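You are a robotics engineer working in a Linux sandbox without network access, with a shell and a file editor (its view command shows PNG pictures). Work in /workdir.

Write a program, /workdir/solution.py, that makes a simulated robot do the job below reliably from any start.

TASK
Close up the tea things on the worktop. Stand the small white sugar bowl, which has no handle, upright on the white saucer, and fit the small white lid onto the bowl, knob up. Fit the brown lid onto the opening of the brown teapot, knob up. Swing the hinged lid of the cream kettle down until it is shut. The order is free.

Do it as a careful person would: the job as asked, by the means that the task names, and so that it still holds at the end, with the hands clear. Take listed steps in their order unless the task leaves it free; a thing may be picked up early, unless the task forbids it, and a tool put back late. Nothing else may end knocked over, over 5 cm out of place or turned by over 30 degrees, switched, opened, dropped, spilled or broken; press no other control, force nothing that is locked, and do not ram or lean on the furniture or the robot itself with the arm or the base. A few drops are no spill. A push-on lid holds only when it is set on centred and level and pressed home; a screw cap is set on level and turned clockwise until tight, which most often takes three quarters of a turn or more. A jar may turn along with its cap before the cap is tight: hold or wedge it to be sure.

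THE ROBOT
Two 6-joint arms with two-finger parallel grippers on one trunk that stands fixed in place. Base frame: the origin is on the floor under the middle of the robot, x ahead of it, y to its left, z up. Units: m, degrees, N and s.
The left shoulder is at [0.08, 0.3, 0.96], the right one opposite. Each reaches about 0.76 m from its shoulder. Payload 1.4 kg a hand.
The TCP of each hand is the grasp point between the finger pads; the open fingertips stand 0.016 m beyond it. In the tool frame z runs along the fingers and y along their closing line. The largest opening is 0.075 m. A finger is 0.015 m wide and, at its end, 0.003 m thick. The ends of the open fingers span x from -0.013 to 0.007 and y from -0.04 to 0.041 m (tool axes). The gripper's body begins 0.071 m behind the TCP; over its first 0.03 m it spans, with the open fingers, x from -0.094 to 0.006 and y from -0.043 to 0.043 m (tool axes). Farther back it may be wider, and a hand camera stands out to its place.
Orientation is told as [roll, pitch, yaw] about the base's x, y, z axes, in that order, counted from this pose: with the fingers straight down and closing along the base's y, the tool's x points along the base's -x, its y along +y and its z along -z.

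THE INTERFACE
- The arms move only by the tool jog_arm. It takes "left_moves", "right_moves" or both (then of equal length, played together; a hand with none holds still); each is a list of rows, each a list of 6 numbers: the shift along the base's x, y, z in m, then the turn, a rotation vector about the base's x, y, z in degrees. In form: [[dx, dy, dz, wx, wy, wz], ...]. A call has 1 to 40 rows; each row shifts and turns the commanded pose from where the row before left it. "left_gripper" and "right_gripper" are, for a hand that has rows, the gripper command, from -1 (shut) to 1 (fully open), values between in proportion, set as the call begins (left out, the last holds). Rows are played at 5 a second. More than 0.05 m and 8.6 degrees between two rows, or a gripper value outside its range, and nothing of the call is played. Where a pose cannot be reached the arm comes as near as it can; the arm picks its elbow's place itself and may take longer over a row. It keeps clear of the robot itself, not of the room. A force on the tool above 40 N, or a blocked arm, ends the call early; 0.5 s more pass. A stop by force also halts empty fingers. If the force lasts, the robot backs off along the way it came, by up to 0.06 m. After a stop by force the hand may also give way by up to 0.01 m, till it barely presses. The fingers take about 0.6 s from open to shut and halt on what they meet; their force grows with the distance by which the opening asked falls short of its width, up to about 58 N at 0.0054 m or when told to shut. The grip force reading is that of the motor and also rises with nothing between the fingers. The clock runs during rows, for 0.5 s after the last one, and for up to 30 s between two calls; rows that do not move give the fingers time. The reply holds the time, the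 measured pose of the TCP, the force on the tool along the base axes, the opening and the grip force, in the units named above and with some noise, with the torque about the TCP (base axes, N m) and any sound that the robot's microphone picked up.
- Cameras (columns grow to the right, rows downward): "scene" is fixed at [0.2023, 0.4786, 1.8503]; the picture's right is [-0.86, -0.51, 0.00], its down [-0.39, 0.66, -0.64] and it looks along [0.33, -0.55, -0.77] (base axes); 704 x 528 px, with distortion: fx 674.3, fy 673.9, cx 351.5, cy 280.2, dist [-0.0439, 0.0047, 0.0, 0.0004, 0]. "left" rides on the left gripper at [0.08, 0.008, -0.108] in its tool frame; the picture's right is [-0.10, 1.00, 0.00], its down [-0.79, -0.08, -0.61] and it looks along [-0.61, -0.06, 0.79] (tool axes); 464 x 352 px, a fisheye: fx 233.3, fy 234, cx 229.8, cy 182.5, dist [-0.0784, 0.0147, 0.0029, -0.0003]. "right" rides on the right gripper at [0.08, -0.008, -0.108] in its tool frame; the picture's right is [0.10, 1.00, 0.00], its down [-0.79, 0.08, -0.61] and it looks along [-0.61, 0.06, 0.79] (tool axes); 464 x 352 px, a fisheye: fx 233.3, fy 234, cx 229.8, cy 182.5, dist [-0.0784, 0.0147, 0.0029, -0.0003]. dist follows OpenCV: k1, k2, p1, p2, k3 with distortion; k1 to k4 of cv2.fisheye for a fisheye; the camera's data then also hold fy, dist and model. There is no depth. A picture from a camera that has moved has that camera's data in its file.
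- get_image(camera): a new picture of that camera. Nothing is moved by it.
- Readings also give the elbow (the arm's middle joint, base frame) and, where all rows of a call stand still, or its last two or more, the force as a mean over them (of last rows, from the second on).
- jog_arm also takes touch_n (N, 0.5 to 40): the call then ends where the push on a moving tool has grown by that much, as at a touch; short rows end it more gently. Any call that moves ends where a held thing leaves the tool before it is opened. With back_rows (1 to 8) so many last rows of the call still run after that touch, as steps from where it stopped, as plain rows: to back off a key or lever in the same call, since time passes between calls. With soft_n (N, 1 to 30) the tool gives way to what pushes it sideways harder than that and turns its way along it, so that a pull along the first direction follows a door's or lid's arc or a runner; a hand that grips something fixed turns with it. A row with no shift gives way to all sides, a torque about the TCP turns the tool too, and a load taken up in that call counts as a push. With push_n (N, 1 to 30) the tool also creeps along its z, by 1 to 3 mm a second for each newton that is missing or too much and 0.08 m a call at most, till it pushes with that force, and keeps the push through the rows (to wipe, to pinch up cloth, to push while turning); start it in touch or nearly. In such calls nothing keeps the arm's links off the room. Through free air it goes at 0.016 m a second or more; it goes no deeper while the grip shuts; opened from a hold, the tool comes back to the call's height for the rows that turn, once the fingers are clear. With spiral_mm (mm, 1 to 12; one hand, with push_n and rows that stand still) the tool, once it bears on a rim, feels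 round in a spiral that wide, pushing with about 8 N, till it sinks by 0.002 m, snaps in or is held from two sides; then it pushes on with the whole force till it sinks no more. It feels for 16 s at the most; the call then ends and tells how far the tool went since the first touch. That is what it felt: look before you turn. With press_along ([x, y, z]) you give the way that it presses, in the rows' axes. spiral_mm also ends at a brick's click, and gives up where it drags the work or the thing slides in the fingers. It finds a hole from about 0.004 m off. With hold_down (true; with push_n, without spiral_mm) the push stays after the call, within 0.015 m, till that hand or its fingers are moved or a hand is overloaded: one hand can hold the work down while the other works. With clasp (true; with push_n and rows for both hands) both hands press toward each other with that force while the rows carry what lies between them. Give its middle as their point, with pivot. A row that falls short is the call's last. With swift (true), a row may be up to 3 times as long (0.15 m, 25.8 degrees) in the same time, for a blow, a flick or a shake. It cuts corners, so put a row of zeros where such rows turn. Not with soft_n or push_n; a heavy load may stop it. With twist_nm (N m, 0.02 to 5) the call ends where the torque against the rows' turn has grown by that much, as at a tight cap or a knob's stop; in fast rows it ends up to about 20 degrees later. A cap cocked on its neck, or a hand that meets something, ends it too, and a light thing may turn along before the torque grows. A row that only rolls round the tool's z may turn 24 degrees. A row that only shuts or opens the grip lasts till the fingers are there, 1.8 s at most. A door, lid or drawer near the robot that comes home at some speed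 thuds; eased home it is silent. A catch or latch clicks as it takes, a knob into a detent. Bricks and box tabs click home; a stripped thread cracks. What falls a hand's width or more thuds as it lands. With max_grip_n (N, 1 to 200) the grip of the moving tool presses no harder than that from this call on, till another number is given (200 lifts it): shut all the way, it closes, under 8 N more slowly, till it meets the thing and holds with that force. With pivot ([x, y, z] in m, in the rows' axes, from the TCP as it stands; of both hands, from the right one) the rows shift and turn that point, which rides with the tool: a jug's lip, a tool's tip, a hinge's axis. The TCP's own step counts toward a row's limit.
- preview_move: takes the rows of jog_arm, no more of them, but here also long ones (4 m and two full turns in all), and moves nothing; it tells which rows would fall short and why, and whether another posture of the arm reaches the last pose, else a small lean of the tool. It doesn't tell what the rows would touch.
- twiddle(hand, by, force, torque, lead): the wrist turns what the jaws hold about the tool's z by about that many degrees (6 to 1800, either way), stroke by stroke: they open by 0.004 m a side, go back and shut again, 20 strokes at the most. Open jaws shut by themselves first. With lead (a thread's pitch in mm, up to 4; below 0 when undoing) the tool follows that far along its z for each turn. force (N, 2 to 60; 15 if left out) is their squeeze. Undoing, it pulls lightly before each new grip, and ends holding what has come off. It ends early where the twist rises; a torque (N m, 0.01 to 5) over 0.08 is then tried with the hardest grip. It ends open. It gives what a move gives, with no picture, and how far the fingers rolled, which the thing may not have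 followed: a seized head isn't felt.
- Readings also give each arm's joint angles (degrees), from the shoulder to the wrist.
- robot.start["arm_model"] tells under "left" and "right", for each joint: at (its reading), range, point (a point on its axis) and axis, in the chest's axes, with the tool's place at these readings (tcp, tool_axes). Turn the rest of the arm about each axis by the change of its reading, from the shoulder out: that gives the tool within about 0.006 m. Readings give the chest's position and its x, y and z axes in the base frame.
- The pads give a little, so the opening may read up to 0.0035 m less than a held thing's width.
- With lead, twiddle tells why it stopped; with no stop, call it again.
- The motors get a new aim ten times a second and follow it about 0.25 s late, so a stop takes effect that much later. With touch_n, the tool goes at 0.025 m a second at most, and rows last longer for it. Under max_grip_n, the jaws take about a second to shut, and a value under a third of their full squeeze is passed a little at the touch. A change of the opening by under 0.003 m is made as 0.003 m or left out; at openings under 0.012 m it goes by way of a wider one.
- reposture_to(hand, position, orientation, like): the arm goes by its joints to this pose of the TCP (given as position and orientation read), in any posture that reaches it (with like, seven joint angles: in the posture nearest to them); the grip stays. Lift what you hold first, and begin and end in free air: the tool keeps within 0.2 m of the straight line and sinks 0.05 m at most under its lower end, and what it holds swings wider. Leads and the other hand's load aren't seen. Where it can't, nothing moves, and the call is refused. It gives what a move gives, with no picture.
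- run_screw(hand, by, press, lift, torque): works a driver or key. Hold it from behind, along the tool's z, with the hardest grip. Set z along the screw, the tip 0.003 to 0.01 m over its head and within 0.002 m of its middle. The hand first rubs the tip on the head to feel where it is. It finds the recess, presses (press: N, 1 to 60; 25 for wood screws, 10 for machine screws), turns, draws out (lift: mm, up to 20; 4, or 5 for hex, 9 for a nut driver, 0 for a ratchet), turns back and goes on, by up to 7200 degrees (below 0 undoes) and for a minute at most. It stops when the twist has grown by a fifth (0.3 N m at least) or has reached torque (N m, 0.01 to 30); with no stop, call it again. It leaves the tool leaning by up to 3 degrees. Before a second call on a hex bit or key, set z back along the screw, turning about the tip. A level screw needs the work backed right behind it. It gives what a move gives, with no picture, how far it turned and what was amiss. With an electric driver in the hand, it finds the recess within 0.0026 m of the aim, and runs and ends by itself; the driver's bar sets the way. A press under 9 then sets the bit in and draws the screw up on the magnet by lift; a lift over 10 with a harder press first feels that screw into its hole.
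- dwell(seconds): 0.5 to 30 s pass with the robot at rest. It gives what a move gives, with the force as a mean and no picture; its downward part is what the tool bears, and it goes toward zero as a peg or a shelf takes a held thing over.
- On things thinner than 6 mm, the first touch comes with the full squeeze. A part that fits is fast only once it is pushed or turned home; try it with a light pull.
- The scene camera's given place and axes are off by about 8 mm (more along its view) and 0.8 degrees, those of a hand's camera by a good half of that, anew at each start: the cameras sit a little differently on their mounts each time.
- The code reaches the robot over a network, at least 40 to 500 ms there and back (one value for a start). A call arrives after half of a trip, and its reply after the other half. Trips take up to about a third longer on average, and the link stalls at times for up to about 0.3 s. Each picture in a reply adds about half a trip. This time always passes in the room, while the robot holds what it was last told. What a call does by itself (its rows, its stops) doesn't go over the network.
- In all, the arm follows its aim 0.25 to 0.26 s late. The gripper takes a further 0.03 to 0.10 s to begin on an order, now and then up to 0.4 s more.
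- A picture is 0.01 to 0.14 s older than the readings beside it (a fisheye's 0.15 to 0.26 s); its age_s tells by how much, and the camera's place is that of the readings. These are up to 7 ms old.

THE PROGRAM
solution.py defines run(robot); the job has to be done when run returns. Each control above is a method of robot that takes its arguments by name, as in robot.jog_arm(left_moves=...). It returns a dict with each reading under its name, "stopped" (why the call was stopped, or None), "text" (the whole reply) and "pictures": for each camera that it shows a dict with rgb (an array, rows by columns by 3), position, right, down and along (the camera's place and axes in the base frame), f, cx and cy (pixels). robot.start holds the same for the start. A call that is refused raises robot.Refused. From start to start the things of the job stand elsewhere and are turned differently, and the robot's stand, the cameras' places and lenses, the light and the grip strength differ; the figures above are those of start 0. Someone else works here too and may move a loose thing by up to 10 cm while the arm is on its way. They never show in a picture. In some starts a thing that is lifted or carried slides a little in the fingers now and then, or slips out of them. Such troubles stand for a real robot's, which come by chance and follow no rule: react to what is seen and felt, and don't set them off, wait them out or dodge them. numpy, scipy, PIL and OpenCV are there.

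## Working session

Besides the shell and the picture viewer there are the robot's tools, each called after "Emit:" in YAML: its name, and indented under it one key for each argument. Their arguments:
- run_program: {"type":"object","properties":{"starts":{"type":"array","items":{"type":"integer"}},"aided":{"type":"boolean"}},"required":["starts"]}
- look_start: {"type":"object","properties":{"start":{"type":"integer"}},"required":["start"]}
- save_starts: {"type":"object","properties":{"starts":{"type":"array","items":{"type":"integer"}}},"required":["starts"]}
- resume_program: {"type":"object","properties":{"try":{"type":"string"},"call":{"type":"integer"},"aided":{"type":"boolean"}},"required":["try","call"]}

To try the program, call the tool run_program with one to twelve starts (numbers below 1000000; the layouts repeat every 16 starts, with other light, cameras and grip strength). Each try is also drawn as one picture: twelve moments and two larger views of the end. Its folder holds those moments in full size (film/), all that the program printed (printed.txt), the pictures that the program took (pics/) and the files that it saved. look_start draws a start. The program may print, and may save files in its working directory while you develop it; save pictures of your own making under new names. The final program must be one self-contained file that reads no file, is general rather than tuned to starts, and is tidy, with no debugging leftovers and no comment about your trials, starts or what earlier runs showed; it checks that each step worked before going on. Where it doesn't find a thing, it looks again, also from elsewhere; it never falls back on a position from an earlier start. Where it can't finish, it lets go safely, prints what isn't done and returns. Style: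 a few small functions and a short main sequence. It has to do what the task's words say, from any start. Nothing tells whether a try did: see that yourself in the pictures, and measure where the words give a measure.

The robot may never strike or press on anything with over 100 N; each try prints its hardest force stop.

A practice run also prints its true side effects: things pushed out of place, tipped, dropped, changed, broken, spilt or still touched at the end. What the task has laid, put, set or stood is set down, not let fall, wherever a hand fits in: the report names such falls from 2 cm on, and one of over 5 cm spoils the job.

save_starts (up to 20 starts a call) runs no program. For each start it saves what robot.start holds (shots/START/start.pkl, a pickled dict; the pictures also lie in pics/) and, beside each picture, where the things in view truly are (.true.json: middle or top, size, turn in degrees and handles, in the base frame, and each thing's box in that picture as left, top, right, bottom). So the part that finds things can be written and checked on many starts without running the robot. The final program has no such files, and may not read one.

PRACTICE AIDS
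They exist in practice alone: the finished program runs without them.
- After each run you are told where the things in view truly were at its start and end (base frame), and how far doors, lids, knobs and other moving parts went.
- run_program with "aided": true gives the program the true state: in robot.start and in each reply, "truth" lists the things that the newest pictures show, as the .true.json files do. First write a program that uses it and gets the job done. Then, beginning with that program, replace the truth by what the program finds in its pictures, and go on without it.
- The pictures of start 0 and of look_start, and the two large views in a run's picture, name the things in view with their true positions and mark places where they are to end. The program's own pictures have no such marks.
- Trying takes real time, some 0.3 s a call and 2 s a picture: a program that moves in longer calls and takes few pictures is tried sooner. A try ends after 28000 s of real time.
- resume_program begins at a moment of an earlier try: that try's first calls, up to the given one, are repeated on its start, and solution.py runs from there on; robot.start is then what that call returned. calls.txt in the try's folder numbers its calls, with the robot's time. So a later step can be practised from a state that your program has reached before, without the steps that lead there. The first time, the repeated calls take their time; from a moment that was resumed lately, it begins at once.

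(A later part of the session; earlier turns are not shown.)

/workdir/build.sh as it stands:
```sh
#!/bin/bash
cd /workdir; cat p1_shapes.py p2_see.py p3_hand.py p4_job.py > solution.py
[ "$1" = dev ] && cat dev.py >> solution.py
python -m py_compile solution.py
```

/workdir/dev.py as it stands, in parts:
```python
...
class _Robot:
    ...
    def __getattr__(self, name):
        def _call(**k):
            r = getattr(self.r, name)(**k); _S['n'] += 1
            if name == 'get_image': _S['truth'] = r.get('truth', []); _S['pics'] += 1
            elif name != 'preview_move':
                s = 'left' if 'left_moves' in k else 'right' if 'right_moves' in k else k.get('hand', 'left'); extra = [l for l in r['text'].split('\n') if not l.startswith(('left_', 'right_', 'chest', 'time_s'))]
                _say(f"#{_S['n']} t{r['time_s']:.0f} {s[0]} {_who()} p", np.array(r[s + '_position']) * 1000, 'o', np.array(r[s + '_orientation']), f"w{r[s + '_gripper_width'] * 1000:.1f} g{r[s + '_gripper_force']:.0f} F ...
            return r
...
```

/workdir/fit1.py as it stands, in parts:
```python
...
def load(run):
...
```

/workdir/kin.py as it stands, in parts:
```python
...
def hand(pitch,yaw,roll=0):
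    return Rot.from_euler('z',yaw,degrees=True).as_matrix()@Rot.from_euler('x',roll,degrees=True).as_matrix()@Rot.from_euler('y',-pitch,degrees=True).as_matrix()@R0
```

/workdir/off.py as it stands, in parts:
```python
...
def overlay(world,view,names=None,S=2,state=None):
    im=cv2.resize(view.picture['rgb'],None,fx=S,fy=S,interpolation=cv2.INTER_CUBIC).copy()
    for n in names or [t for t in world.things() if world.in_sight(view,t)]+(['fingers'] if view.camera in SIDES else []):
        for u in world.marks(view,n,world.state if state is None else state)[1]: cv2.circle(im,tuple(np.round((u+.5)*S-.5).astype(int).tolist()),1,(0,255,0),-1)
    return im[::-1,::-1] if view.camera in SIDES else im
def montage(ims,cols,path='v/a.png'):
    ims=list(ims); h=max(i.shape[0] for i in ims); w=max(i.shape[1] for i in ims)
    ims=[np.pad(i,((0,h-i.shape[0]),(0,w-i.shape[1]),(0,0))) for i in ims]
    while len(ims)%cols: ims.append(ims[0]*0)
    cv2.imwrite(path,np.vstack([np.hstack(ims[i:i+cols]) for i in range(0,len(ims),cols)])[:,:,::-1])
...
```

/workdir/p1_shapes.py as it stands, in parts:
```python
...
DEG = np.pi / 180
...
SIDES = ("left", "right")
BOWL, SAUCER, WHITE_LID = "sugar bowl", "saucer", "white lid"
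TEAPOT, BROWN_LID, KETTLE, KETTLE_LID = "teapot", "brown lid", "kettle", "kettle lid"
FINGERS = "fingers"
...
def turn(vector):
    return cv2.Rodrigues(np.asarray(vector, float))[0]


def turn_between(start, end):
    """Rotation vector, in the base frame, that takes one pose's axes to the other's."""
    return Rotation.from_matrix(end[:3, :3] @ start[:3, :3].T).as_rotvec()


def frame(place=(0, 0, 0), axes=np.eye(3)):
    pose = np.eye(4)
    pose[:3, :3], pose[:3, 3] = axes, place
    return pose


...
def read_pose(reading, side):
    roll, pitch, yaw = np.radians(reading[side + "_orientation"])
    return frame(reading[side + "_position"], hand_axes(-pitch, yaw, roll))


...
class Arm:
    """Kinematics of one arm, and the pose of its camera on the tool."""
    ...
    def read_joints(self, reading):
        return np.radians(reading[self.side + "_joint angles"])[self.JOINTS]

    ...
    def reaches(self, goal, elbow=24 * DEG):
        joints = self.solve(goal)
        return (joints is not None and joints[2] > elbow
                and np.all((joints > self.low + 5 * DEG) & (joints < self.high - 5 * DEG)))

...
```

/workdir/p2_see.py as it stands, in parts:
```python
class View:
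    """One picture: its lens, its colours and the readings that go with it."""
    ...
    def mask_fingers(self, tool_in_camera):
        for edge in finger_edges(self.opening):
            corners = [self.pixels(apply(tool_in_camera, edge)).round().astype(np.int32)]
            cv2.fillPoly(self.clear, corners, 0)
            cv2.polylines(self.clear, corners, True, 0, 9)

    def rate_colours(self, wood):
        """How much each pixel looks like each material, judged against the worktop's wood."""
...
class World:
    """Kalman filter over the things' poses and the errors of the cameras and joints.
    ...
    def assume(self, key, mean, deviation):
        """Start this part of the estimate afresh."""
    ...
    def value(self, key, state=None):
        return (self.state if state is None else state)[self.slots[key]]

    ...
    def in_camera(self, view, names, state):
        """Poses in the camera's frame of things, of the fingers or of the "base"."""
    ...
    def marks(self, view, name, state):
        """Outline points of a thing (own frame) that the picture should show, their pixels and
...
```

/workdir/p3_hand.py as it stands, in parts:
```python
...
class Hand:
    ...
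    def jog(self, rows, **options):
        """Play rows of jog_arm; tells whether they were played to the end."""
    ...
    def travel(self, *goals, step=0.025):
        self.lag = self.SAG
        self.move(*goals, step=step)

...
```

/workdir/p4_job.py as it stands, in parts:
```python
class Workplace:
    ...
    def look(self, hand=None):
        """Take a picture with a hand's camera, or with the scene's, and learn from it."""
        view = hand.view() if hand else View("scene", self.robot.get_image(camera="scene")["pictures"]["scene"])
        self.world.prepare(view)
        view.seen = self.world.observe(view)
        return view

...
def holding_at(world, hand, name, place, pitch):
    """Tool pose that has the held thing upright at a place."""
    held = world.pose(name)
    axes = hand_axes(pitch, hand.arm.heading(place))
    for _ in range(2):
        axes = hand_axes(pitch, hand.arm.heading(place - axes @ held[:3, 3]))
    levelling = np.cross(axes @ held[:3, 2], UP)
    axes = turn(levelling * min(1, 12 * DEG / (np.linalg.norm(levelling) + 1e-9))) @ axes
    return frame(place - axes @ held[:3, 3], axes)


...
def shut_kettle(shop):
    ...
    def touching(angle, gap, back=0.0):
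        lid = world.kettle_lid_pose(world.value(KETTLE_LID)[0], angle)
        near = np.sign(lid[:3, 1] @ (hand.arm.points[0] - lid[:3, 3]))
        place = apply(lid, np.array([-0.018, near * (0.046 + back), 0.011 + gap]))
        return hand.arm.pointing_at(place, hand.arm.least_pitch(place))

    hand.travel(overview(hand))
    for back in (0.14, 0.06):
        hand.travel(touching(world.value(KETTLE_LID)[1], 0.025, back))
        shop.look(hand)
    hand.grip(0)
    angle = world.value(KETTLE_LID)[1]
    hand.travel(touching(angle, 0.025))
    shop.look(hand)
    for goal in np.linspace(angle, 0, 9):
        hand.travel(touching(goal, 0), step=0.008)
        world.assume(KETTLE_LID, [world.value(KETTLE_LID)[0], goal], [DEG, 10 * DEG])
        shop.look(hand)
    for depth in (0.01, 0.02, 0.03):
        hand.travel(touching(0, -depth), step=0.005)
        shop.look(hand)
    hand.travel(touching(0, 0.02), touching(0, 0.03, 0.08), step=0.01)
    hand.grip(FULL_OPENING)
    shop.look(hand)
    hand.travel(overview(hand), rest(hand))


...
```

```bash
cd /workdir && grep -v '^ *File\|^    [~a-z_]' runs/007_start1/trace.txt | cut -c1-230; wc -l solution.py
```

```text
#1 t3 l travel<rise p [ 239.2  498.  1083.1] o [ -0.1 -32.5  47.7] w75.1 g0 F [1.8 1.9 3.4]  left joints allow a turn about the tool's z of: [120.0, -120.0]
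#2 t6 r travel<rise p [ 302.1 -309.7 1102.1] o [ -0.3 -32.9  -2.5] w75.1 g0 F [1.  1.3 2.4]  right joints allow a turn about the tool's z of: [130.0, -130.0]
   look0 s
   SEARCH scene saucer True [(0.91, 0.96, [393.0, -107.0]), (0.91, 0.97, [416.0, -109.0]), (0.85, 0.83, [391.0, -80.0]), (0.53, 0.45, [592.0, 57.0])]
   SEARCH scene sugar bowl True [(0.81, 0.89, [557.0, 62.0]), (0.81, 0.88, [574.0, 62.0]), (0.8, 0.88, [557.0, 79.0]), (0.58, 0.38, [849.0, -212.0])]
   SEARCH scene white lid True [(0.78, 0.95, [368.0, 107.0]), (0.75, 0.96, [368.0, 94.0]), (0.5, 0.36, [497.0, 146.0]), (0.48, 0.37, [843.0, -222.0])]
   SEARCH scene teapot True [(0.73, 0.72, [640.0, -293.0]), (0.71, 0.7, [640.0, -276.0])]
   SEARCH scene brown lid True [(0.74, 0.79, [454.0, -323.0]), (0.73, 0.78, [440.0, -338.0]), (0.72, 0.77, [454.0, -337.0]), (0.53, 0.13, [640.0, -500.0])]
   SEARCH scene kettle True [(0.62, 0.67, [715.0, 34.0]), (0.61, 0.69, [705.0, 34.0]), (0.42, 0.3, [753.0, -15.0]), (0.38, 0.36, [676.0, 76.0])]
   SEARCH scene kettle lid True [(0.73, 0.62, [124.0, 95.0]), (0.69, 0.67, [93.0, 80.0]), (0.67, 0.82, [90.0, 82.0])]
#4 t12 l travel<survey p [ 326.2  202.4 1100.8] o [  0.3 -32.4 -20. ] w75.1 g0 F [-2.6  1.2 -4.1]  left joints allow a turn about the tool's z of: [120.0, -120.0]
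   look1 l sau+95,97 sug+72,88 whi+84,91 tea+57,92 bro+90,91 ket+50,73 kl+59,87 miss [-5.8 -3.1 -0.7]
#6 t16 l travel<survey p [ 230.8  500.  1083.7] o [  1.7 -33.2  48.1] w75.1 g0 F [-1.1 -1.7 -2.2]  left joints allow a turn about the tool's z of: [120.0, -120.0]
#7 t18 r travel<survey p [ 326.6 -242.  1100.9] o [  0.1 -31.7  12.1] w75.1 g0 F [-2.4 -1.2 -4.2]  right joints allow a turn about the tool's z of: [120.0, -120.0]
   look2 r sau+96,78 sug+65,83 whi+89,86 tea+67,77 bro+70,84 ket+27,50 miss [-7.2 -8.1  4. ]
#9 t20 r travel<survey p [ 305.5 -304.8 1099.9] o [ -1.1 -32.3   2.6] w75.1 g0 F [0.9 1.2 0.8]  right joints allow a turn about the tool's z of: [130.0, -120.0]
#10 t23 l travel<shut_kettle p [ 327.9  204.8 1102.7] o [  1.6 -33.3 -19.8] w75.1 g0 F [-2.4  1.4 -4.1]  left joints allow a turn about the tool's z of: [120.0, -120.0]
#11 t26 l travel<shut_kettle p [ 510.5  135.4 1206.3] o [  1.7 -54.2 -20.4] w75.1 g0 F [-5.6  2.1 -6.4]  left joints allow a turn about the tool's z of: [120.0, -120.0]
   look3 l tea+76,87 ket+62,78 kl+51,70 klid [90.8 82. ] miss [-3.5  5.   8.9]
      TRUE lid [81.8]
#13 t29 l travel<shut_kettle p [ 587.9  132.  1206.7] o [  0.2 -65.7 -16.5] w75.1 g0 F [-4.2  0.9 -3.1]  left joints allow a turn about the tool's z of: [120.0, -110.0]
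   look4 l tea+73,84 ket+53,74 kl+49,67 klid [90.9 81.9] miss [-6.  -0.3  8.3]
      TRUE lid [81.8]
#15 t31 l grip<shut_kettle p [ 590.6  131.2 1204.4] o [ -0.1 -65.7 -16.1] w0.0 g45 F [ 1.3 -0.8  1.9]  left joints allow a turn about the tool's z of: [120.0, -110.0]
#16 t32 l travel<shut_kettle p [ 652.6  133.1 1201.3] o [ -1.2 -75.2 -13.1] w0.0 g45 F [ 0.3 -0.7 -0. ]  left joints allow a turn about the tool's z of: [120.0, -110.0]
   look5 l ket+44,69 kl+46,64 klid [90.8 82.1] miss [ 0.6 -0.   1.3]
      TRUE lid [81.8]
#18 t35 l travel<shut_kettle p [ 649.9  111.1 1209.2] o [ -1.6 -76.5 -14.6] w0.0 g45 F [-7.1  2.8 -5.5]  left joints allow a turn about the tool's z of: [120.0, -110.0]
   look6 l ket+33,48 kl+50,52 klid [92.1 79.9] miss [-3.4  2.9 12.9]
      TRUE lid [81.8]
#20 t37 l travel<shut_kettle p [ 652.1   93.2 1194.1] o [ -1.7 -76.9 -16. ] w0.0 g44 F [ 6.5 -2.   3.5]  left joints allow a turn about the tool's z of: [120.0, -110.0]
   look7 l ket+36,53 kl-8,0 klid [92.1 71.7] miss [ 0.8  2.5 -0.8]
      TRUE lid [2.9]
#22 t39 l travel<shut_kettle p [ 648.1   80.8 1201. ] o [ -2.3 -77.8 -16.7] w0.0 g44 F [-5.8  2.5 -4.3]  left joints allow a turn about the tool's z of: [120.0, -110.0]
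   look8 l ket-32,39 kl-21,0 klid [92.1 61.4] miss [-3.3  3.9 10. ]
      TRUE lid [2.9]
#24 t41 l travel<shut_kettle p [ 649.    68.  1195.2] o [ -2.8 -78.1 -17.2] w0.0 g45 F [-5.6  2.6 -3.9]  left joints allow a turn about the tool's z of: [120.0, -110.0]
   look9 l tea+26,57 ket+36,45 kl-25,0 klid [92.1 51.2] miss [-3.3  5.7 10.9]
      TRUE lid [2.9]
#26 t43 l travel<shut_kettle p [ 648.9   54.9 1187.3] o [ -2.3 -76.4 -18.6] w0.0 g45 F [-1.4  1.  -0.7]  left joints allow a turn about the tool's z of: [120.0, -110.0]
   look10 l tea+44,50 ket+40,47 kl-18,0 klid [92.1 41. ] miss [-1.8  4.1  9.7]
      TRUE lid [2.9]
#28 t45 l travel<shut_kettle p [ 652.9   43.4 1160.7] o [ -2.3 -74.5 -19.4] w0.0 g45 F [ 9.1 -3.7  3.8]  left joints allow a turn about the tool's z of: [120.0, -110.0]
   look11 l tea+55,96 ket+52,66 kl-21,0 klid [92.1 30.7] miss [ 1.5  2.4 -6.6]
      TRUE lid [2.9]
#30 t47 l travel<shut_kettle p [ 651.7   35.5 1165.1] o [ -2.5 -74.6 -19.9] w0.0 g45 F [-4.8  2.6 -2.4]  left joints allow a turn about the tool's z of: [120.0, -110.0]
   look12 l tea-17,0 ket+48,41 kl-30,16 klid [92.1 20.5] miss [-0.3  2.2  8.3]
      TRUE lid [2.9]
#32 t48 l travel<shut_kettle p [ 654.5   29.4 1140.2] o [ -2.  -73.1 -20.9] w0.0 g44 F [ 9.8 -4.   4.1]  left joints allow a turn about the tool's z of: [120.0, -110.0]
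   look13 l tea+70,83 ket-43,39 kl-36,34 klid [92.1 10.2] miss [ 1.5  2.3 -2.3]
      TRUE lid [2.9]
#34 t50 l travel<shut_kettle p [ 651.7   27.7 1139.5] o [ -2.  -72.7 -21.1] w0.0 g45 F [-0.2 -0.   0.3]  left joints allow a turn about the tool's z of: [120.0, -110.0]
   look14 l tea+61,85 ket+44,49 kl-34,38 klid [92.1  0. ] miss [-1.5  3.9 12.2]
      TRUE lid [2.9]
#36 t53 l travel<shut_kettle p [ 651.8   25.4 1136.8] o [ -1.9 -71.8 -21.3] w0.0 g45 F [-6.3  3.4 -2.7]  left joints allow a turn about the tool's z of: [120.0, -110.0]
   look15 l tea+63,84 ket+46,50 kl+35,45 klid [91.9  2.7] miss [-1.4  1.7 20. ]
      TRUE lid [2.8]
#38 t55 l travel<shut_kettle p [ 652.1   25.  1136.3] o [ -1.9 -71.3 -21.3] w0.0 g45 F [-7.1  3.6 -2.1]  left joints allow a turn about the tool's z of: [120.0, -110.0]
   look16 l tea+64,87 ket+47,53 kl+47,52 klid [91.7  2.8] miss [-0.7  1.  29.9]
      TRUE lid [2.7]
#40 t57 l travel<shut_kettle p [ 657.7   22.9 1135.3] o [ -2.5 -73.7 -20.8] w0.0 g45 F [ 7.3 -3.6  6.5]  left joints allow a turn about the tool's z of: [120.0, -110.0]
   look17 l tea+69,93 ket+42,55 kl+41,68 klid [91.4  2.7] miss [ 5.8 -2.3 39.1]
      TRUE lid [2.5]
#42 t62 l travel<shut_kettle p [ 574.9   24.7 1157. ] o [ -0.2 -61.6 -26.2] w0.0 g45 F [ 6.  -3.2  2.6]  left joints allow a turn about the tool's z of: [120.0, -110.0]
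#43 t64 l grip<shut_kettle p [ 575.4   25.  1156. ] o [ -0.2 -61.5 -26.1] w74.7 g0 F [-2.8  1.5 -2.7]  left joints allow a turn about the tool's z of: [120.0, -110.0]
   look18 l tea+74,90 ket+59,76 kl+50,44 klid [91.4  2.7] miss [2.6 0.8 0.1]
      TRUE lid [2.9]
#45 t71 l travel<shut_kettle p [ 236.7  498.5 1080.8] o [  1.  -33.6  48.7] w74.7 g0 F [-0.5 -0.8 -0.8]  left joints allow a turn about the tool's z of: [130.0, -120.0]
#46 t73 r travel<pick_up<put_on p [ 331.6 -238.8 1096.6] o [ -0.6 -31.2  17. ] w75.1 g0 F [-2.8 -1.2 -3.8]  right joints allow a turn about the tool's z of: [130.0, -120.0]
#47 t75 r grip<pick_up<put_on p [ 331.  -237.2 1096.7] o [ -0.8 -31.2  17.5] w45.1 g0 F [-1.8 -1.4 -2.2]  right joints allow a turn about the tool's z of: [130.0, -120.0]
   look19 r sau+98,77 sug+64,89 whi+90,86 tea+66,75 bro+65,84 ket+27,54 miss [-5.3 -2.7 -0.5]
#49 t78 r travel<pick_up<put_on p [ 436.  -308.8  999.5] o [ -3.4 -50.2   4.8] w45.1 g0 F [-0.4  0.8  2. ]  right joints allow a turn about the tool's z of: [120.0, -120.0]
   look20 r sau+70,49 sug+34,81 tea+58,80 bro+68,67 ket+57,86 kl-20,0 miss [-0.5  3.7  5.2]
#51 t81 r nudge<pick_up<put_on p [ 438.1 -308.8  972.1] o [ -3.  -49.8   4.2] w45.1 g0 F [0.1 0.1 2.6]  right joints allow a turn about the tool's z of: [120.0, -120.0]
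   look21 r sau-55,32 sug+32,84 tea+47,80 bro+63,75 ket+57,86 kl-0,0 miss [0.8 1.8 0.5]
#53 t83 r nudge<pick_up<put_on p [ 439.3 -309.7  957.8] o [ -3.3 -49.4   4.3] w45.1 g0 F [0.9 0.1 2.4]  right joints allow a turn about the tool's z of: [120.0, -110.0]
   look22 r sau-50,33 sug+32,88 tea+42,82 bro+55,69 ket+60,95 kl-0,0 miss [-0.2 -0.2  0.2]
#55 t84 r nudge<pick_up<put_on p [ 439.5 -309.1  950. ] o [ -3.3 -49.5   4.4] w45.1 g0 F [ 0.1 -0.3  2.5]  right joints allow a turn about the tool's z of: [120.0, -110.0]
   look23 r sau+49,48 sug+30,88 tea+42,85 bro+48,62 ket+57,95 miss [-1.4 -0.2  0.5]
#57 t87 r grip<pick_up<put_on p [ 439.6 -309.6  949.7] o [ -3.7 -49.5   4.8] w18.9 g58 F [-0.9 -0.   1.7]  right joints allow a turn about the tool's z of: [120.0, -110.0]
#58 t88 r travel<set_down<put_on p [ 435.6 -309.5  972.4] o [ -3.6 -48.6   4.7] w18.5 g58 F [-0.1 -0.2 -4. ]  right joints allow a turn about the tool's z of: [120.0, -110.0]
   look24 r sau+59,47 sug+30,78 tea+50,69 bro+52,60 ket+53,89 kl-0,0 miss [-4.6 -0.3 -7.7]
      held brown lid to seat [-192.6  -42.6  -87.8] tilt [-3.6 -0.7] inhand [-0.9  0.1 -0.1] [ 0.6 -4.6] TRUE [-193.   -48.   -88.7] 1
#60 t91 r travel<set_down<put_on p [ 431.2 -309.  1094.6] o [ -3.5 -48.5   4.7] w18.5 g58 F [-3.5 -0.1 -4.2]  right joints allow a turn about the tool's z of: [120.0, -110.0]
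   look25 r sau+63,53 sug+53,86 tea+39,76 bro+39,55 ket+58,84 kl+85,89 miss [-5.2 -0.4 -0.5]
      held brown lid to seat [-198.   -43.4   35. ] tilt [-3.6 -0.7] inhand [-1.1  0.1  0.1] [ 0.6 -4.6] TRUE [-198.   -48.    33.3] 1
!! SETBACK out of reach travel<set_down<put_on
Traceback (most recent call last):
<run_path>.Setback: out of reach

951 solution.py
```

View /workdir/runs/007_start1/film.png

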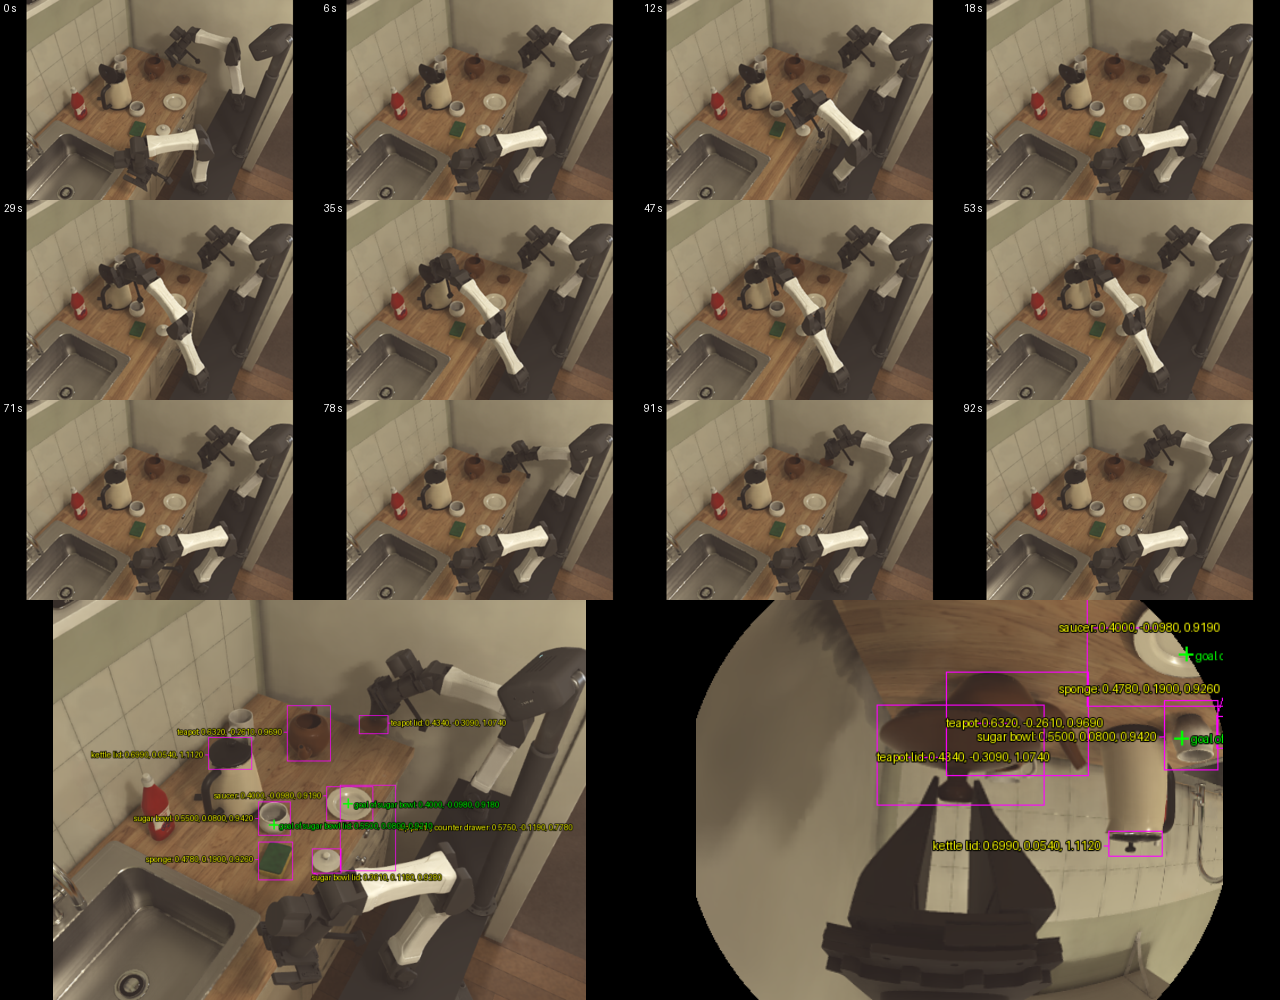

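```bash
cd /workdir && cat >> off.py <<'EOF'
def load_log(run):
    st,L=pickle.load(open(glob.glob(f'runs/{run}*/log.pkl')[0],'rb')); return st,L,World({k:Arm(st,k) for k in SIDES})
def restore(W,e):
    W.state,W.spread,W.known,W.held,W.wood=e['state'].copy(),e['spread'].copy(),set(e['known']),dict(e['held']),dict(e['wood']); W.aligned=set(SIDES)
    v=View(e['camera'],e['picture'],e['joints'],e['opening']); v.rate_colours(W.wood[v.camera])
    if v.camera in SIDES: v.mask_fingers(W.in_camera(v,[FINGERS],W.state)[0])
    return v
def zoom(W,v,names,size=(600,450),pad=1.3,gamma=.7,dots=True,label=''):
    px=np.vstack([W.marks(v,n,W.state)[1] for n in names]); 
    if len(px)<3: px=np.array([[0,0],v.rgb.shape[1::-1]])
    c=(px.min(0)+px.max(0))/2; S=min(np.array(size)/(np.ptp(px,axis=0)*pad+10))
    M=np.array([[S,0,size[0]/2-S*c[0]],[0,S,size[1]/2-S*c[1]]]); im=cv2.warpAffine(v.picture['rgb'],M,size,flags=cv2.INTER_CUBIC)
    im=(255*(im/255.)**gamma).astype(np.uint8)
    for k,n in enumerate(names if dots else []):
        for u in W.marks(v,n,W.state)[1]: cv2.circle(im,tuple(np.round(M@[*u,1]).astype(int).tolist()),1,[(0,255,0),(0,200,255),(255,0,255)][k%3],-1)
    im=(im[::-1,::-1] if v.camera in SIDES else im).copy(); cv2.putText(im,label,(5,20),0,.6,(255,255,0),2); return im
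EOF
cat > show.py <<'EOF'
# show.py RUN idx:names ...   names: s b w t r(brown lid) k l(kettle lid) f ; '-' = whole picture; trailing '.' = no dots
exec(open('off.py').read())
N=dict(s=SAUCER,b=BOWL,w=WHITE_LID,t=TEAPOT,r=BROWN_LID,k=KETTLE,l=KETTLE_LID,f=FINGERS); ims=[]
for a in sys.argv[1:]:
    if ':' not in a: st,L,W=load_log(a); continue
    i,n=a.split(':'); v=restore(W,L[int(i)])
    if n=='-': im=cv2.resize(overlay(W,v),(600,450),interpolation=cv2.INTER_AREA); cv2.putText(im,a,(5,20),0,.6,(255,255,0),2); ims.append(im)
    else: ims.append(zoom(W,v,[N[c] for c in n.strip('.')],dots='.' not in n,label=a))
montage(ims,3 if len(ims)!=4 else 2)
EOF
python show.py 007 23:r 24:r 25:rt 24:r. 17:kl 18:l
```

```text
(no output)
```

View /workdir/v/a.png

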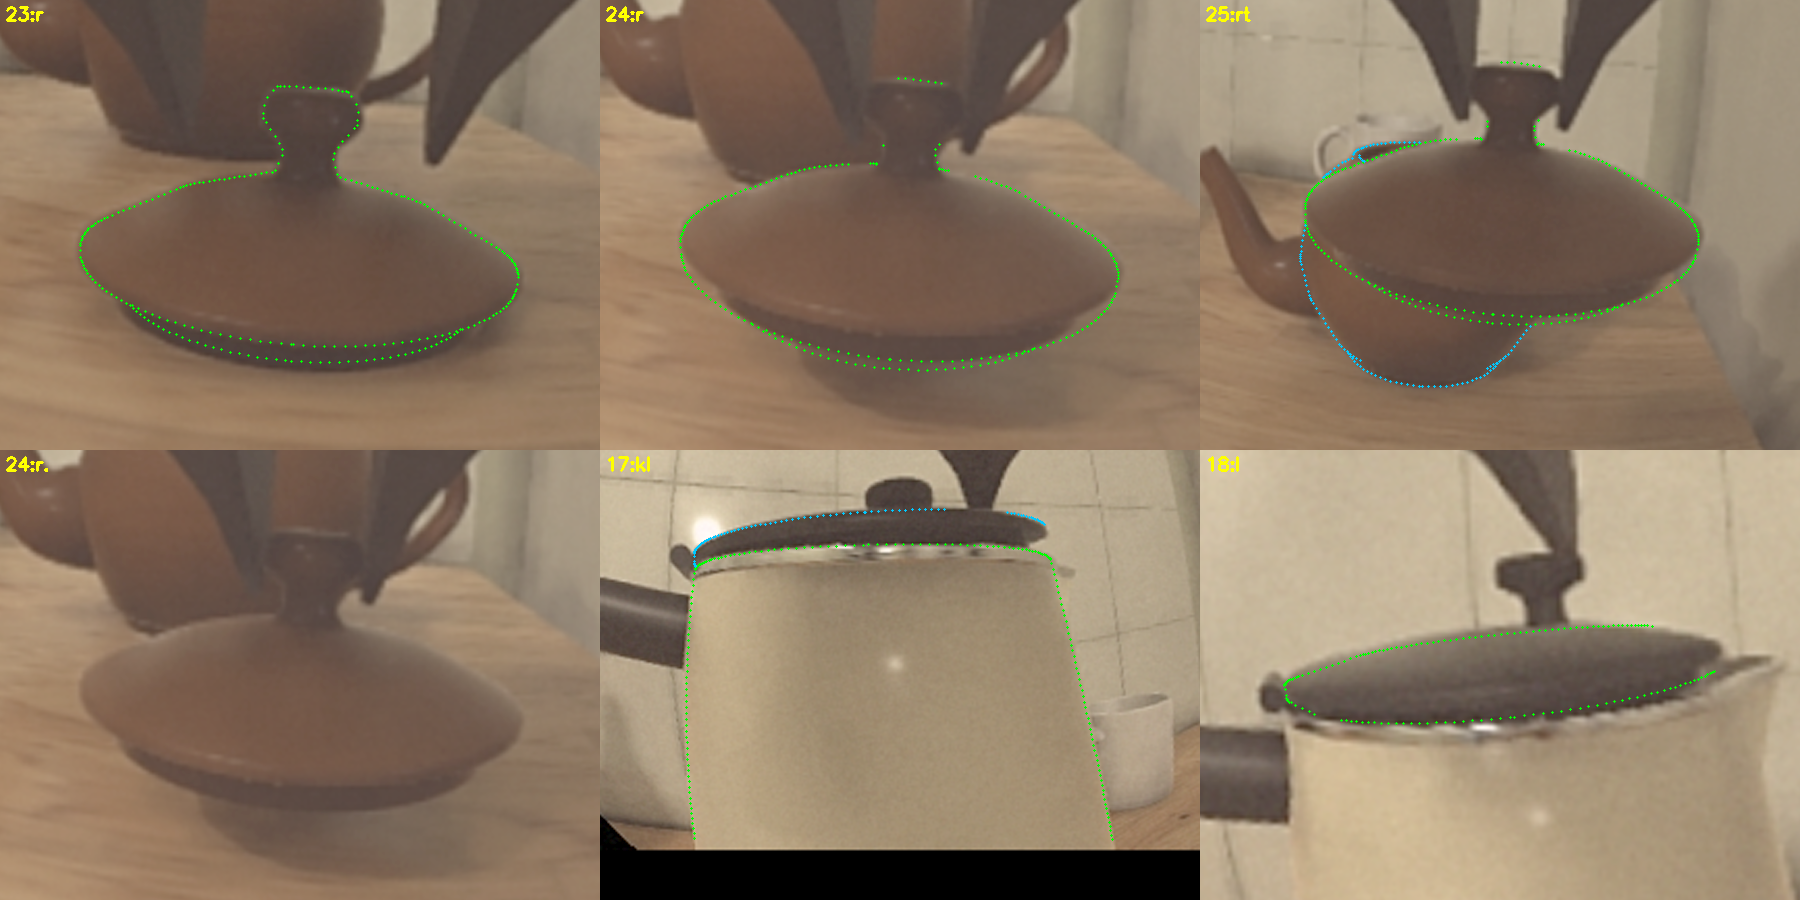

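```bash
cd /workdir && python - <<'EOF'
s=open('p4_job.py').read()
s=s.replace('''    return frame(place - axes @ held[:3, 3], axes)
''','''    for extra in np.radians(range(12)):
        tipped = turn(-extra * axes[:, 1]) @ axes
        pose = frame(place - tipped @ held[:3, 3], tipped)
        if hand.arm.reaches(pose, elbow=14 * DEG):
            break
    return pose
''')
s=s.replace('''    for goal in np.linspace(angle, 0, 9):
        hand.travel(touching(goal, 0), step=0.008)
        world.assume(KETTLE_LID, [world.value(KETTLE_LID)[0], goal], [DEG, 10 * DEG])
        shop.look(hand)
    for depth in (0.01, 0.02, 0.03):
        hand.travel(touching(0, -depth), step=0.005)
        shop.look(hand)
''','''    hand.travel(*(touching(goal, 0.003) for goal in np.linspace(angle, 0, 9)), step=0.008)
    world.assume(KETTLE_LID, [world.value(KETTLE_LID)[0], 0], [DEG, 3 * DEG])
    shop.look(hand)
    for force in (4, 8, 12, 16, 22, 30):
        hand.jog([[0.0] * 6] * 10, push_n=force, press_along=[0, 0, -1])
        shop.look(hand)
        if "click" in hand.reading["text"]:
            break
    hand.aim = read_pose(hand.reading, hand.side)
''')
open('p4_job.py','w').write(s)
s=open('dev.py').read()
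s=s.replace("('left_', 'right_', 'chest', 'time_s')","('left_', 'right_', 'chest', 'time_s', 'left joints', 'right joints')")
open('dev.py','w').write(s)
EOF
./build.sh dev
cat > tr.sh <<'EOF'
#!/bin/bash
# tr.sh RUN [from-line-pattern]
f=$(ls -d /workdir/runs/$1*|head -1)/trace.txt
grep -v '^ *File\|^    [~a-z_]\|^ *[~^][~^]*$' $f | sed -n "/${2:-.}/,\$p" | sed 's/<put_on//; s/  */ /g; s/\[ /[/g' | cut -c1-${W:-200}
EOF
chmod +x tr.sh
```

```text
(no output)
```

Emit:
run_program:
  starts: [1]
  aided: true

```text
start 1: the program ran to its end; ended at 87 s after 47 calls; force stops 0; side effects: teapot lid is still touched; picture: runs/008_start1/film.png
truly, at the start (base frame, m): sugar bowl middle [0.55, 0.08, 0.942], turned 90.0 degrees; saucer middle [0.4, -0.098, 0.919], turned -28.0 degrees; sugar bowl lid middle [0.361, 0.118, 0.928], turned 98.0 degrees; teapot lid middle [0.443, -0.309, 0.93], turned 25.0 degrees; teapot middle [0.632, -0.261, 0.969], turned -71.0 degrees; kettle lid middle [0.699, 0.103, 1.166], turned to 81.8 degrees (shut 0.0, open 82.0); top pantry counter drawer middle [0.575, -0.119, 0.778], slid to 0.0 (shut 0.0, open 0.475); sponge middle [0.478, 0.19, 0.926]; mug middle [0.85, -0.182, 0.957], turned 90.0 degrees; kettle middle [0.7, 0.081, 1.008], turned 90.0 degrees; second pantry counter drawer middle [0.575, -0.119, 0.634], slid to 0.0 (shut 0.0, open 0.475)
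truly, at the end (base frame, m): sugar bowl middle [0.55, 0.08, 0.942], turned 90.0 degrees; saucer middle [0.4, -0.098, 0.919], turned -28.0 degrees; sugar bowl lid middle [0.361, 0.118, 0.928], turned 98.0 degrees; teapot lid middle [0.444, -0.309, 1.075], turned 24.0 degrees; teapot middle [0.632, -0.261, 0.969], turned -71.0 degrees; kettle lid middle [0.701, 0.053, 1.109], turned to -0.0 degrees (shut 0.0, open 82.0); top pantry counter drawer middle [0.575, -0.119, 0.778], slid to 0.0 (shut 0.0, open 0.475); sponge middle [0.478, 0.19, 0.926]
truly, parts that move: kettle lid turns from 0 (shut) to 82 (open) degrees: 81.8 at the start, -0 to 81.8 on the way, -0 at the end; top pantry counter drawer slides from 0 (shut) to 475 (open) mm: 0 at the start, 0 to 0 on the way, 0 at the end; second pantry counter drawer slides from 0 (shut) to 475 (open) mm: 0 at the start, 0 to 0 on the way, 0 at the end; kettle switch turns from 0 (shut) to 14 (open) degrees: 0 at the start, 0 to 0 on the way, 0 at the end
n.py", line 825, in set_down
    hand.travel(raised(over_seat(0), level - over_seat(0)[2, 3]), step=0.015)
    ~~~~~~~~~~~^^^^^^^^^^^^^^^^^^^^^^^^^^^^^^^^^^^^^^^^^^^^^^^^^^^^^^^^^^^^^^
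  File "solution.py", line 647, in travel
    self.move(*goals, step=step)
    ~~~~~~~~~^^^^^^^^^^^^^^^^^^^
  File "solution.py", line 633, in move
    raise Setback("out of reach")
<run_path>.Setback: out of reach

pics 19 cpu 12
```

```bash
cd /workdir && W=330 ./tr.sh 008 '^#16' | head -24
```

```text
#16 t33 l travel<shut_kettle p [649.7 132.5 1205.9] o [-0.8 -75.1 -13.3] w0.0 g44 F [-8.1 1.9 -5.8] 
 look5 l ket+43,70 kl+42,61 klid [91. 82.2] miss [-3.6 -0.2 6.6]
 TRUE lid [81.8]
#18 t41 l travel<shut_kettle p [652.5 31.3 1142.4] o [-0.8 -72.7 -22. ] w0.0 g45 F [-3.9 2. -1.6] 
 look6 l tea+62,89 ket-41,34 kl+39,76 klid [90.9 3.3] miss [-1.6 6.1 11.5]
 TRUE lid [2.9]
#20 t44 l shut_kettle p [657.4 26.3 1136.2] o [-1.3 -75.2 -21.7] w0.0 g44 F [8.5 -3.8 5.6] 
 look7 l tea+66,93 ket-43,38 kl+38,68 klid [90.8 3.3] miss [4. 0.9 5.2]
 TRUE lid [2.6]
#22 t46 l shut_kettle p [659.5 24.7 1133.9] o [-2.6 -79.2 -20.4] w0.0 g44 F [9.7 -4.4 7.3] 
 look8 l tea+57,91 ket+42,49 kl+36,72 klid [90.8 3.4] miss [6.3 -1.6 4.1]
 TRUE lid [2.4]
#24 t49 l shut_kettle p [662.3 23.2 1130.4] o [-6.6 -84.1 -16.6] w0.0 g44 F [7.5 -3.5 8.1] 
 look9 l tea+51,83 ket+41,59 kl+34,63 klid [91.1 3.3] miss [9.4 -4.1 1.9]
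 TRUE lid [2.1]
#26 t53 l shut_kettle p [666. 20.5 1135.1] o [-149.4 -88.4 126. ] w0.0 g44 F [3.7 -2. 9.4] stopped in row 10 (left hand): the arm was blocked (hand on something outside); the commanded pose is now the measured one heard: click stops so far: 1 stopped in row 10 (left hand): the arm was blocked (hand on something outside); the com
 look10 l tea-2,0 ket+33,44 kl-14,0 klid [91.1 3.4] miss [13.5 -8.1 8.1]
 TRUE lid [-0.0]
#28 t58 l travel<shut_kettle p [574.7 28.5 1143.3] o [0.1 -59. -26.3] w0.0 g45 F [4.9 -1.9 3. ] stops so far: 1
#29 t60 l grip<shut_kettle p [574.2 28.9 1145.5] o [0.1 -59.2 -26.3] w74.7 g0 F [-4.7 2.7 -3.5] stops so far: 1
 look11 l tea+72,93 ket+61,75 kl+35,52 klid [91. 3.2] miss [-1.6 4.5 -9.7]
 TRUE lid [-0.0]
#31 t67 l travel<shut_kettle p [233.3 499.1 1070. ] o [0.9 -31.4 48.6] w74.7 g0 F [-1.6 -2.5 -3.9] stops so far: 1
#32 t69 r travel<pick_up p [332.1 -235.8 1098.6] o [-1.2 -31.6 17. ] w75.1 g0 F [-1.5 -1.1 -2.4] stops so far: 1
```

```bash
cd /workdir
cp solution.py v/keep.py; cat > solution.py <<'EOF'
exec(open('/workdir/p1_shapes.py').read())
import pickle
np.set_printoptions(precision=2,suppress=True,linewidth=200)
def run(robot):
    st=robot.start; st0=pickle.load(open('/workdir/shots/1/start.pkl','rb')); A=Arm(st0,'left'); log=[]
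    r=robot.jog_arm(left_moves=[[0,0,.004,0,0,0]]*3+[[0]*6]*2,touch_n=40)
    r=robot.jog_arm(left_moves=[[0,0,-.004,0,0,0]]*12,touch_n=1.5); print(r['stopped'],r['left_position'])
    aim=read_pose(r,'left'); q0=A.read_joints(r); p0=A.pose(q0)
    J=np.array([np.r_[(A.pose(q0+1e-5*e)-p0)[:3,3],turn_between(p0,A.pose(q0+1e-5*e))]/1e-5 for e in np.eye(6)]).T
    K=np.array([80,80,80,20,20,20.])
    for F in (2,4,6,8,10,13,16,20,24,28):
        qc=q0+J.T@np.array([0,0,-F,0,0,0])/K; p=A.pose(qc)
        d=np.r_[(p-aim)[:3,3],np.degrees(turn_between(aim,p))]; aim=p
        r=robot.jog_arm(left_moves=[(d/5).tolist()]*5+[[0]*6]*3)
        q=A.read_joints(r); tau=-J.T@np.r_[r['left_mean force'] if 'left_mean force' in r else r['left_contact_force'],r['left_ft_torque']]
        print(F,np.array(r['left_position'])*1000,r['left_orientation'],'dq',np.degrees(qc-q)[1:4],'tau',tau[1:4],'K',(tau/(qc-q))[1:4],'F',r['left_contact_force'],r['stopped'],'click' in r['text'],flush=True)
        if r['stopped']: break
    print(r['text'][-400:])
EOF
```

```text
(no output)
```

Emit:
resume_program:
  try: "runs/008_start1"
  call: 18

```text
start 1: the program ran to its end; ended at 57 s after 8 calls; force stops 0; side effects: none; picture: runs/009_start1/film.png
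truly, at the start (base frame, m): sugar bowl middle [0.55, 0.08, 0.942], turned 90.0 degrees; saucer middle [0.4, -0.098, 0.919], turned -28.0 degrees; sugar bowl lid middle [0.361, 0.118, 0.928], turned 98.0 degrees; teapot lid middle [0.443, -0.309, 0.93], turned 25.0 degrees; teapot middle [0.632, -0.261, 0.969], turned -71.0 degrees; kettle lid middle [0.699, 0.103, 1.166], turned to 81.8 degrees (shut 0.0, open 82.0); top pantry counter drawer middle [0.575, -0.119, 0.778], slid to 0.0 (shut 0.0, open 0.475); sponge middle [0.478, 0.19, 0.926]; mug middle [0.85, -0.182, 0.957], turned 90.0 degrees; kettle middle [0.7, 0.081, 1.008], turned 90.0 degrees; second pantry counter drawer middle [0.575, -0.119, 0.634], slid to 0.0 (shut 0.0, open 0.475)
truly, at the end (base frame, m): sugar bowl middle [0.55, 0.08, 0.942], turned 90.0 degrees; saucer middle [0.4, -0.098, 0.919], turned -28.0 degrees; sugar bowl lid middle [0.361, 0.118, 0.928], turned 98.0 degrees; teapot lid middle [0.443, -0.309, 0.93], turned 25.0 degrees; teapot middle [0.632, -0.261, 0.969], turned -71.0 degrees; kettle lid middle [0.7, 0.053, 1.109], turned to -0.0 degrees (shut 0.0, open 82.0); kettle middle [0.7, 0.081, 1.008], turned 90.0 degrees; kettle switch middle [0.797, 0.106, 0.932], turned to 0.0 degrees (shut 0.0, open 14.0); dish soap middle [0.818, 0.25, 1.022], turned -90.0 degrees; sponge middle [0.478, 0.19, 0.926]; mug middle [0.85, -0.182, 0.957], turned 90.0 degrees; top pantry counter drawer middle [0.575, -0.119, 0.778], slid to 0.0 (shut 0.0, open 0.475)
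truly, parts that move: kettle lid turns from 0 (shut) to 82 (open) degrees: 81.8 at the start, -0 to 81.8 on the way, -0 at the end; top pantry counter drawer slides from 0 (shut) to 475 (open) mm: 0 at the start, 0 to 0 on the way, 0 at the end; second pantry counter drawer slides from 0 (shut) to 475 (open) mm: 0 at the start, 0 to 0 on the way, 0 at the end; kettle switch turns from 0 (shut) to 14 (open) degrees: 0 at the start, 0 to 0 on the way, 0 at the end
stopped in row 2 (left hand): the force on the tool changed by as much as was asked; the commanded pose now lies on the row's line, as far along as the tool got [0.6531, 0.0314, 1.1476]
solution.py:16: RuntimeWarning: divide by zero encountered in divide
  print(F,np.array(r['left_position'])*1000,r['left_orientation'],'dq',np.degrees(qc-q)[1:4],'tau',tau[1:4],'K',(tau/(qc-q))[1:4],'F',r['left_contact_force'],r['stopped'],'click' in r['text'],flush=True)
2 [ 654.4   30.8 1138. ] [-0.8, -71.4, -22.0] dq [ 1.3  -1.88  2.33] tau [-0.34 -0.6  -0.69] K [-14.8   18.39 -16.85] F [-2.3, 1.7, -1.3] None False
4 [ 656.4   29.1 1136.7] [-0.8, -71.8, -22.1] dq [ 1.81 -1.06  4.27] tau [2.09 2.24 1.98] K [  66.22 -120.87   26.58] F [4.3, -3.0, 4.4] None False
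6 [ 656.6   28.7 1135.5] [-1.1, -71.8, -22.0] dq [ 3.31 -2.04  6.5 ] tau [1.64 0.83 0.12] K [ 28.39 -23.32   1.05] F [-1.6, 0.6, 2.7] None False
8 [ 658.2   25.6 1133.8] [-1.6, -72.1, -21.8] dq [ 3.51 -0.73  8.14] tau [3.4  2.75 1.84] K [  55.38 -217.57   12.94] F [2.8, -1.4, 5.5] None False
10 [ 657.2   25.  1132.6] [-1.6, -71.5, -21.9] dq [3.62 1.49 7.87] tau [3.56 1.82 0.26] K [56.43 69.86  1.91] F [-5.1, 2.1, 3.8] None False
13 [ 659.6   18.6 1137.9] [-2.5, -73.5, -21.8] dq [ 5.27  1.22 12.62] tau [4.72 2.78 0.93] K [ 51.27 130.61   4.22] F [-2.2, 0.1, -0.5] stopped in row 8 (left hand): the arm was blocked (hand on something outside); the commanded pose is now the measured one True
1.0, -19.9, 0.0, 95.7, 71.9, 89.5, -2.9]
right_elbow: [-0.0098, -0.2989, 1.2081]
left joints allow a turn about the tool's z of: [120.0, -110.0]
chest position: [-0.0001, -0.0001, 0.96]
chest axes: [[1.0, 0.0, 0.0], [0.0, 1.0, 0.0], [0.0, 0.0, 1.0]]
heard: click
stops so far: 1
stopped in row 8 (left hand): the arm was blocked (hand on something outside); the commanded pose is now the measured one
```

```bash
cd /workdir && cat > solution.py <<'EOF'
exec(open('/workdir/p1_shapes.py').read())
import pickle
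np.set_printoptions(precision=1,suppress=True,linewidth=200)
def run(robot):
    st=robot.start; st0=pickle.load(open('/workdir/shots/1/start.pkl','rb')); A=Arm(st0,'left'); log=[]
    r=robot.jog_arm(left_moves=[[0,0,.004,0,0,0]]*3+[[0]*6]*2,touch_n=40)
    r=robot.jog_arm(left_moves=[[0,0,-.004,0,0,0]]*12,touch_n=1.5)
    aim=read_pose(r,'left'); q0=A.read_joints(r); p0=A.pose(q0)
    J=np.array([np.r_[(A.pose(q0+1e-5*e)-p0)[:3,3],turn_between(p0,A.pose(q0+1e-5*e))]/1e-5 for e in np.eye(6)]).T
    K=np.array([80,80,80,20,20,20.])
    def to(p,n,tail,**k):
        nonlocal aim
        d=np.r_[(p-aim)[:3,3],np.degrees(turn_between(aim,p))]; aim=p
        r=robot.jog_arm(left_moves=[(d/n).tolist()]*n+[[0]*6]*tail,**k); now=read_pose(r,'left')
        print(n,tail,k,np.array(r['left_position'])*1000,r['left_orientation'],'err',(p-now)[:3,3]*1000,round(np.degrees(np.linalg.norm(turn_between(p,now))),1),'F',r['left_contact_force'],r.get('left_mean force'),(r['stopped'] or '')[:60],'click' in r['text'],flush=True)
        if r['stopped']: aim=now
    for F,n,tail in ((8,8,10),(10,8,10),(12,12,0),(12,12,6),(20,20,0),(20,6,0),(30,30,0)):
        print('F',F,end=' '); to(A.pose(q0+J.T@np.array([0,0,-F,0,0,0])/K),n,tail)
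        to(frame([0,0,.01])@p0,8,1)
EOF
```

```text
(no output)
```

Emit:
resume_program:
  try: "runs/008_start1"
  call: 18

```text
start 1: the program ran to its end; ended at 88 s after 16 calls; force stops 0; side effects: kettle lid is still touched; picture: runs/010_start1/film.png
truly, at the start (base frame, m): sugar bowl middle [0.55, 0.08, 0.942], turned 90.0 degrees; saucer middle [0.4, -0.098, 0.919], turned -28.0 degrees; sugar bowl lid middle [0.361, 0.118, 0.928], turned 98.0 degrees; teapot lid middle [0.443, -0.309, 0.93], turned 25.0 degrees; teapot middle [0.632, -0.261, 0.969], turned -71.0 degrees; kettle lid middle [0.699, 0.103, 1.166], turned to 81.8 degrees (shut 0.0, open 82.0); top pantry counter drawer middle [0.575, -0.119, 0.778], slid to 0.0 (shut 0.0, open 0.475); sponge middle [0.478, 0.19, 0.926]; mug middle [0.85, -0.182, 0.957], turned 90.0 degrees; kettle middle [0.7, 0.081, 1.008], turned 90.0 degrees; second pantry counter drawer middle [0.575, -0.119, 0.634], slid to 0.0 (shut 0.0, open 0.475)
truly, at the end (base frame, m): sugar bowl middle [0.55, 0.08, 0.942], turned 90.0 degrees; saucer middle [0.4, -0.098, 0.919], turned -28.0 degrees; sugar bowl lid middle [0.361, 0.118, 0.928], turned 98.0 degrees; teapot lid middle [0.443, -0.309, 0.93], turned 25.0 degrees; teapot middle [0.632, -0.261, 0.969], turned -71.0 degrees; kettle lid middle [0.708, 0.05, 1.109], turned to -0.0 degrees (shut 0.0, open 82.0); kettle middle [0.707, 0.078, 1.008], turned 93.0 degrees; kettle switch middle [0.802, 0.107, 0.932], turned to 0.0 degrees (shut 0.0, open 14.0); sponge middle [0.478, 0.19, 0.926]; dish soap middle [0.818, 0.25, 1.022], turned -90.0 degrees; mug middle [0.85, -0.182, 0.957], turned 90.0 degrees; top pantry counter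 drawer middle [0.575, -0.119, 0.778], slid to 0.0 (shut 0.0, open 0.475)
truly, parts that move: kettle lid turns from 0 (shut) to 82 (open) degrees: 81.8 at the start, -0 to 81.8 on the way, -0 at the end; top pantry counter drawer slides from 0 (shut) to 475 (open) mm: 0 at the start, 0 to 0 on the way, 0 at the end; second pantry counter drawer slides from 0 (shut) to 475 (open) mm: 0 at the start, 0 to 0 on the way, 0 at the end; kettle switch turns from 0 (shut) to 14 (open) degrees: 0 at the start, 0 to 0 on the way, 0 at the end
F 8 8 10 {} [ 656.2   27.6 1134.4] [-1.0, -71.2, -22.2] err [ -6.    4.9 -62.1] 9.9 F [-5.7, 3.1, 1.5] [-5.65, 2.45, 1.52]  False
8 1 {} [ 650.6   30.4 1139.8] [-0.6, -70.2, -22.4] err [ 2.2  1.  18.2] 2.1 F [1.3, -1.6, -1.4] None  False
F 10 8 10 {} [ 656.9   24.1 1131.4] [-1.9, -71.9, -21.8] err [ -8.9   9.4 -77.4] 13.4 F [-4.9, 2.3, 4.3] [-6.07, 2.03, 4.12]  False
8 1 {} [ 647.4   29.7 1153.2] [-1.0, -71.8, -22.4] err [5.4 1.7 4.8] 0.8 F [-5.5, 3.5, -2.5] None  False
F 12 12 0 {} [ 660.5   19.3 1137.8] [-1.8, -73.8, -22.2] err [ -15.3   15.5 -102. ] 18.1 F [-1.0, 0.8, 0.4] None stopped in row 12 (left hand): the arm was blocked (hand on  True
8 1 {} [ 648.9   29.4 1145.5] [-0.8, -70.8, -22.5] err [ 3.9  2.  12.5] 1.6 F [-2.1, 0.9, 1.2] None  False
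F 12 12 6 {} [ 662.    15.4 1135.2] [-3.4, -74.4, -21.2] err [-16.8  19.4 -99.4] 18.8 F [-2.5, 0.9, -0.4] [-0.94, -0.25, 8.16] stopped in row 18 (left hand): the arm was blocked (hand on  False
8 1 {} [ 652.6   27.9 1142.7] [-1.4, -71.3, -21.9] err [ 0.2  3.5 15.3] 1.1 F [-0.8, 0.1, 0.5] None  False
F 20 20 0 {} [ 670.7    1.9 1126.9] [-6.5, -76.1, -19.2] err [ -42.    40.4 -160.3] 31.6 F [-6.2, 2.2, -2.5] None stopped in row 20 (left hand): the arm was blocked (hand on  False
8 1 {} [ 652.7   24.6 1134.7] [-2.2, -70.4, -21.3] err [ 0.1  6.8 23.3] 2.1 F [2.9, -2.1, 0.3] None  False
F 20 6 0 {} [ 670.7    1.9 1126.8] [-6.7, -75.9, -19.4] err [ -42.    40.4 -160.2] 31.4 F [-7.5, 3.1, -4.1] None stopped in row 6 (left hand): the arm was blocked (hand on s False
8 1 {} [ 655.6   19.6 1134.6] [-3.8, -71.3, -20.6] err [-2.8 11.8 23.4] 2.0 F [5.7, -2.3, 1.2] None  False
F 30 30 0 {} [ 666.2   -3.2 1130.8] [-8.9, -76.1, -18.1] err [ -69.1   60.  -242.1] 45.5 F [-12.4, 5.7, -3.9] None stopped in row 30 (left hand): the arm was blocked (hand on  False
8 1 {} [ 646.2   15.6 1121.2] [-3.8, -67.9, -21.5] err [ 6.6 15.8 36.8] 5.1 F [-1.6, -0.8, -2.0] None  False
```

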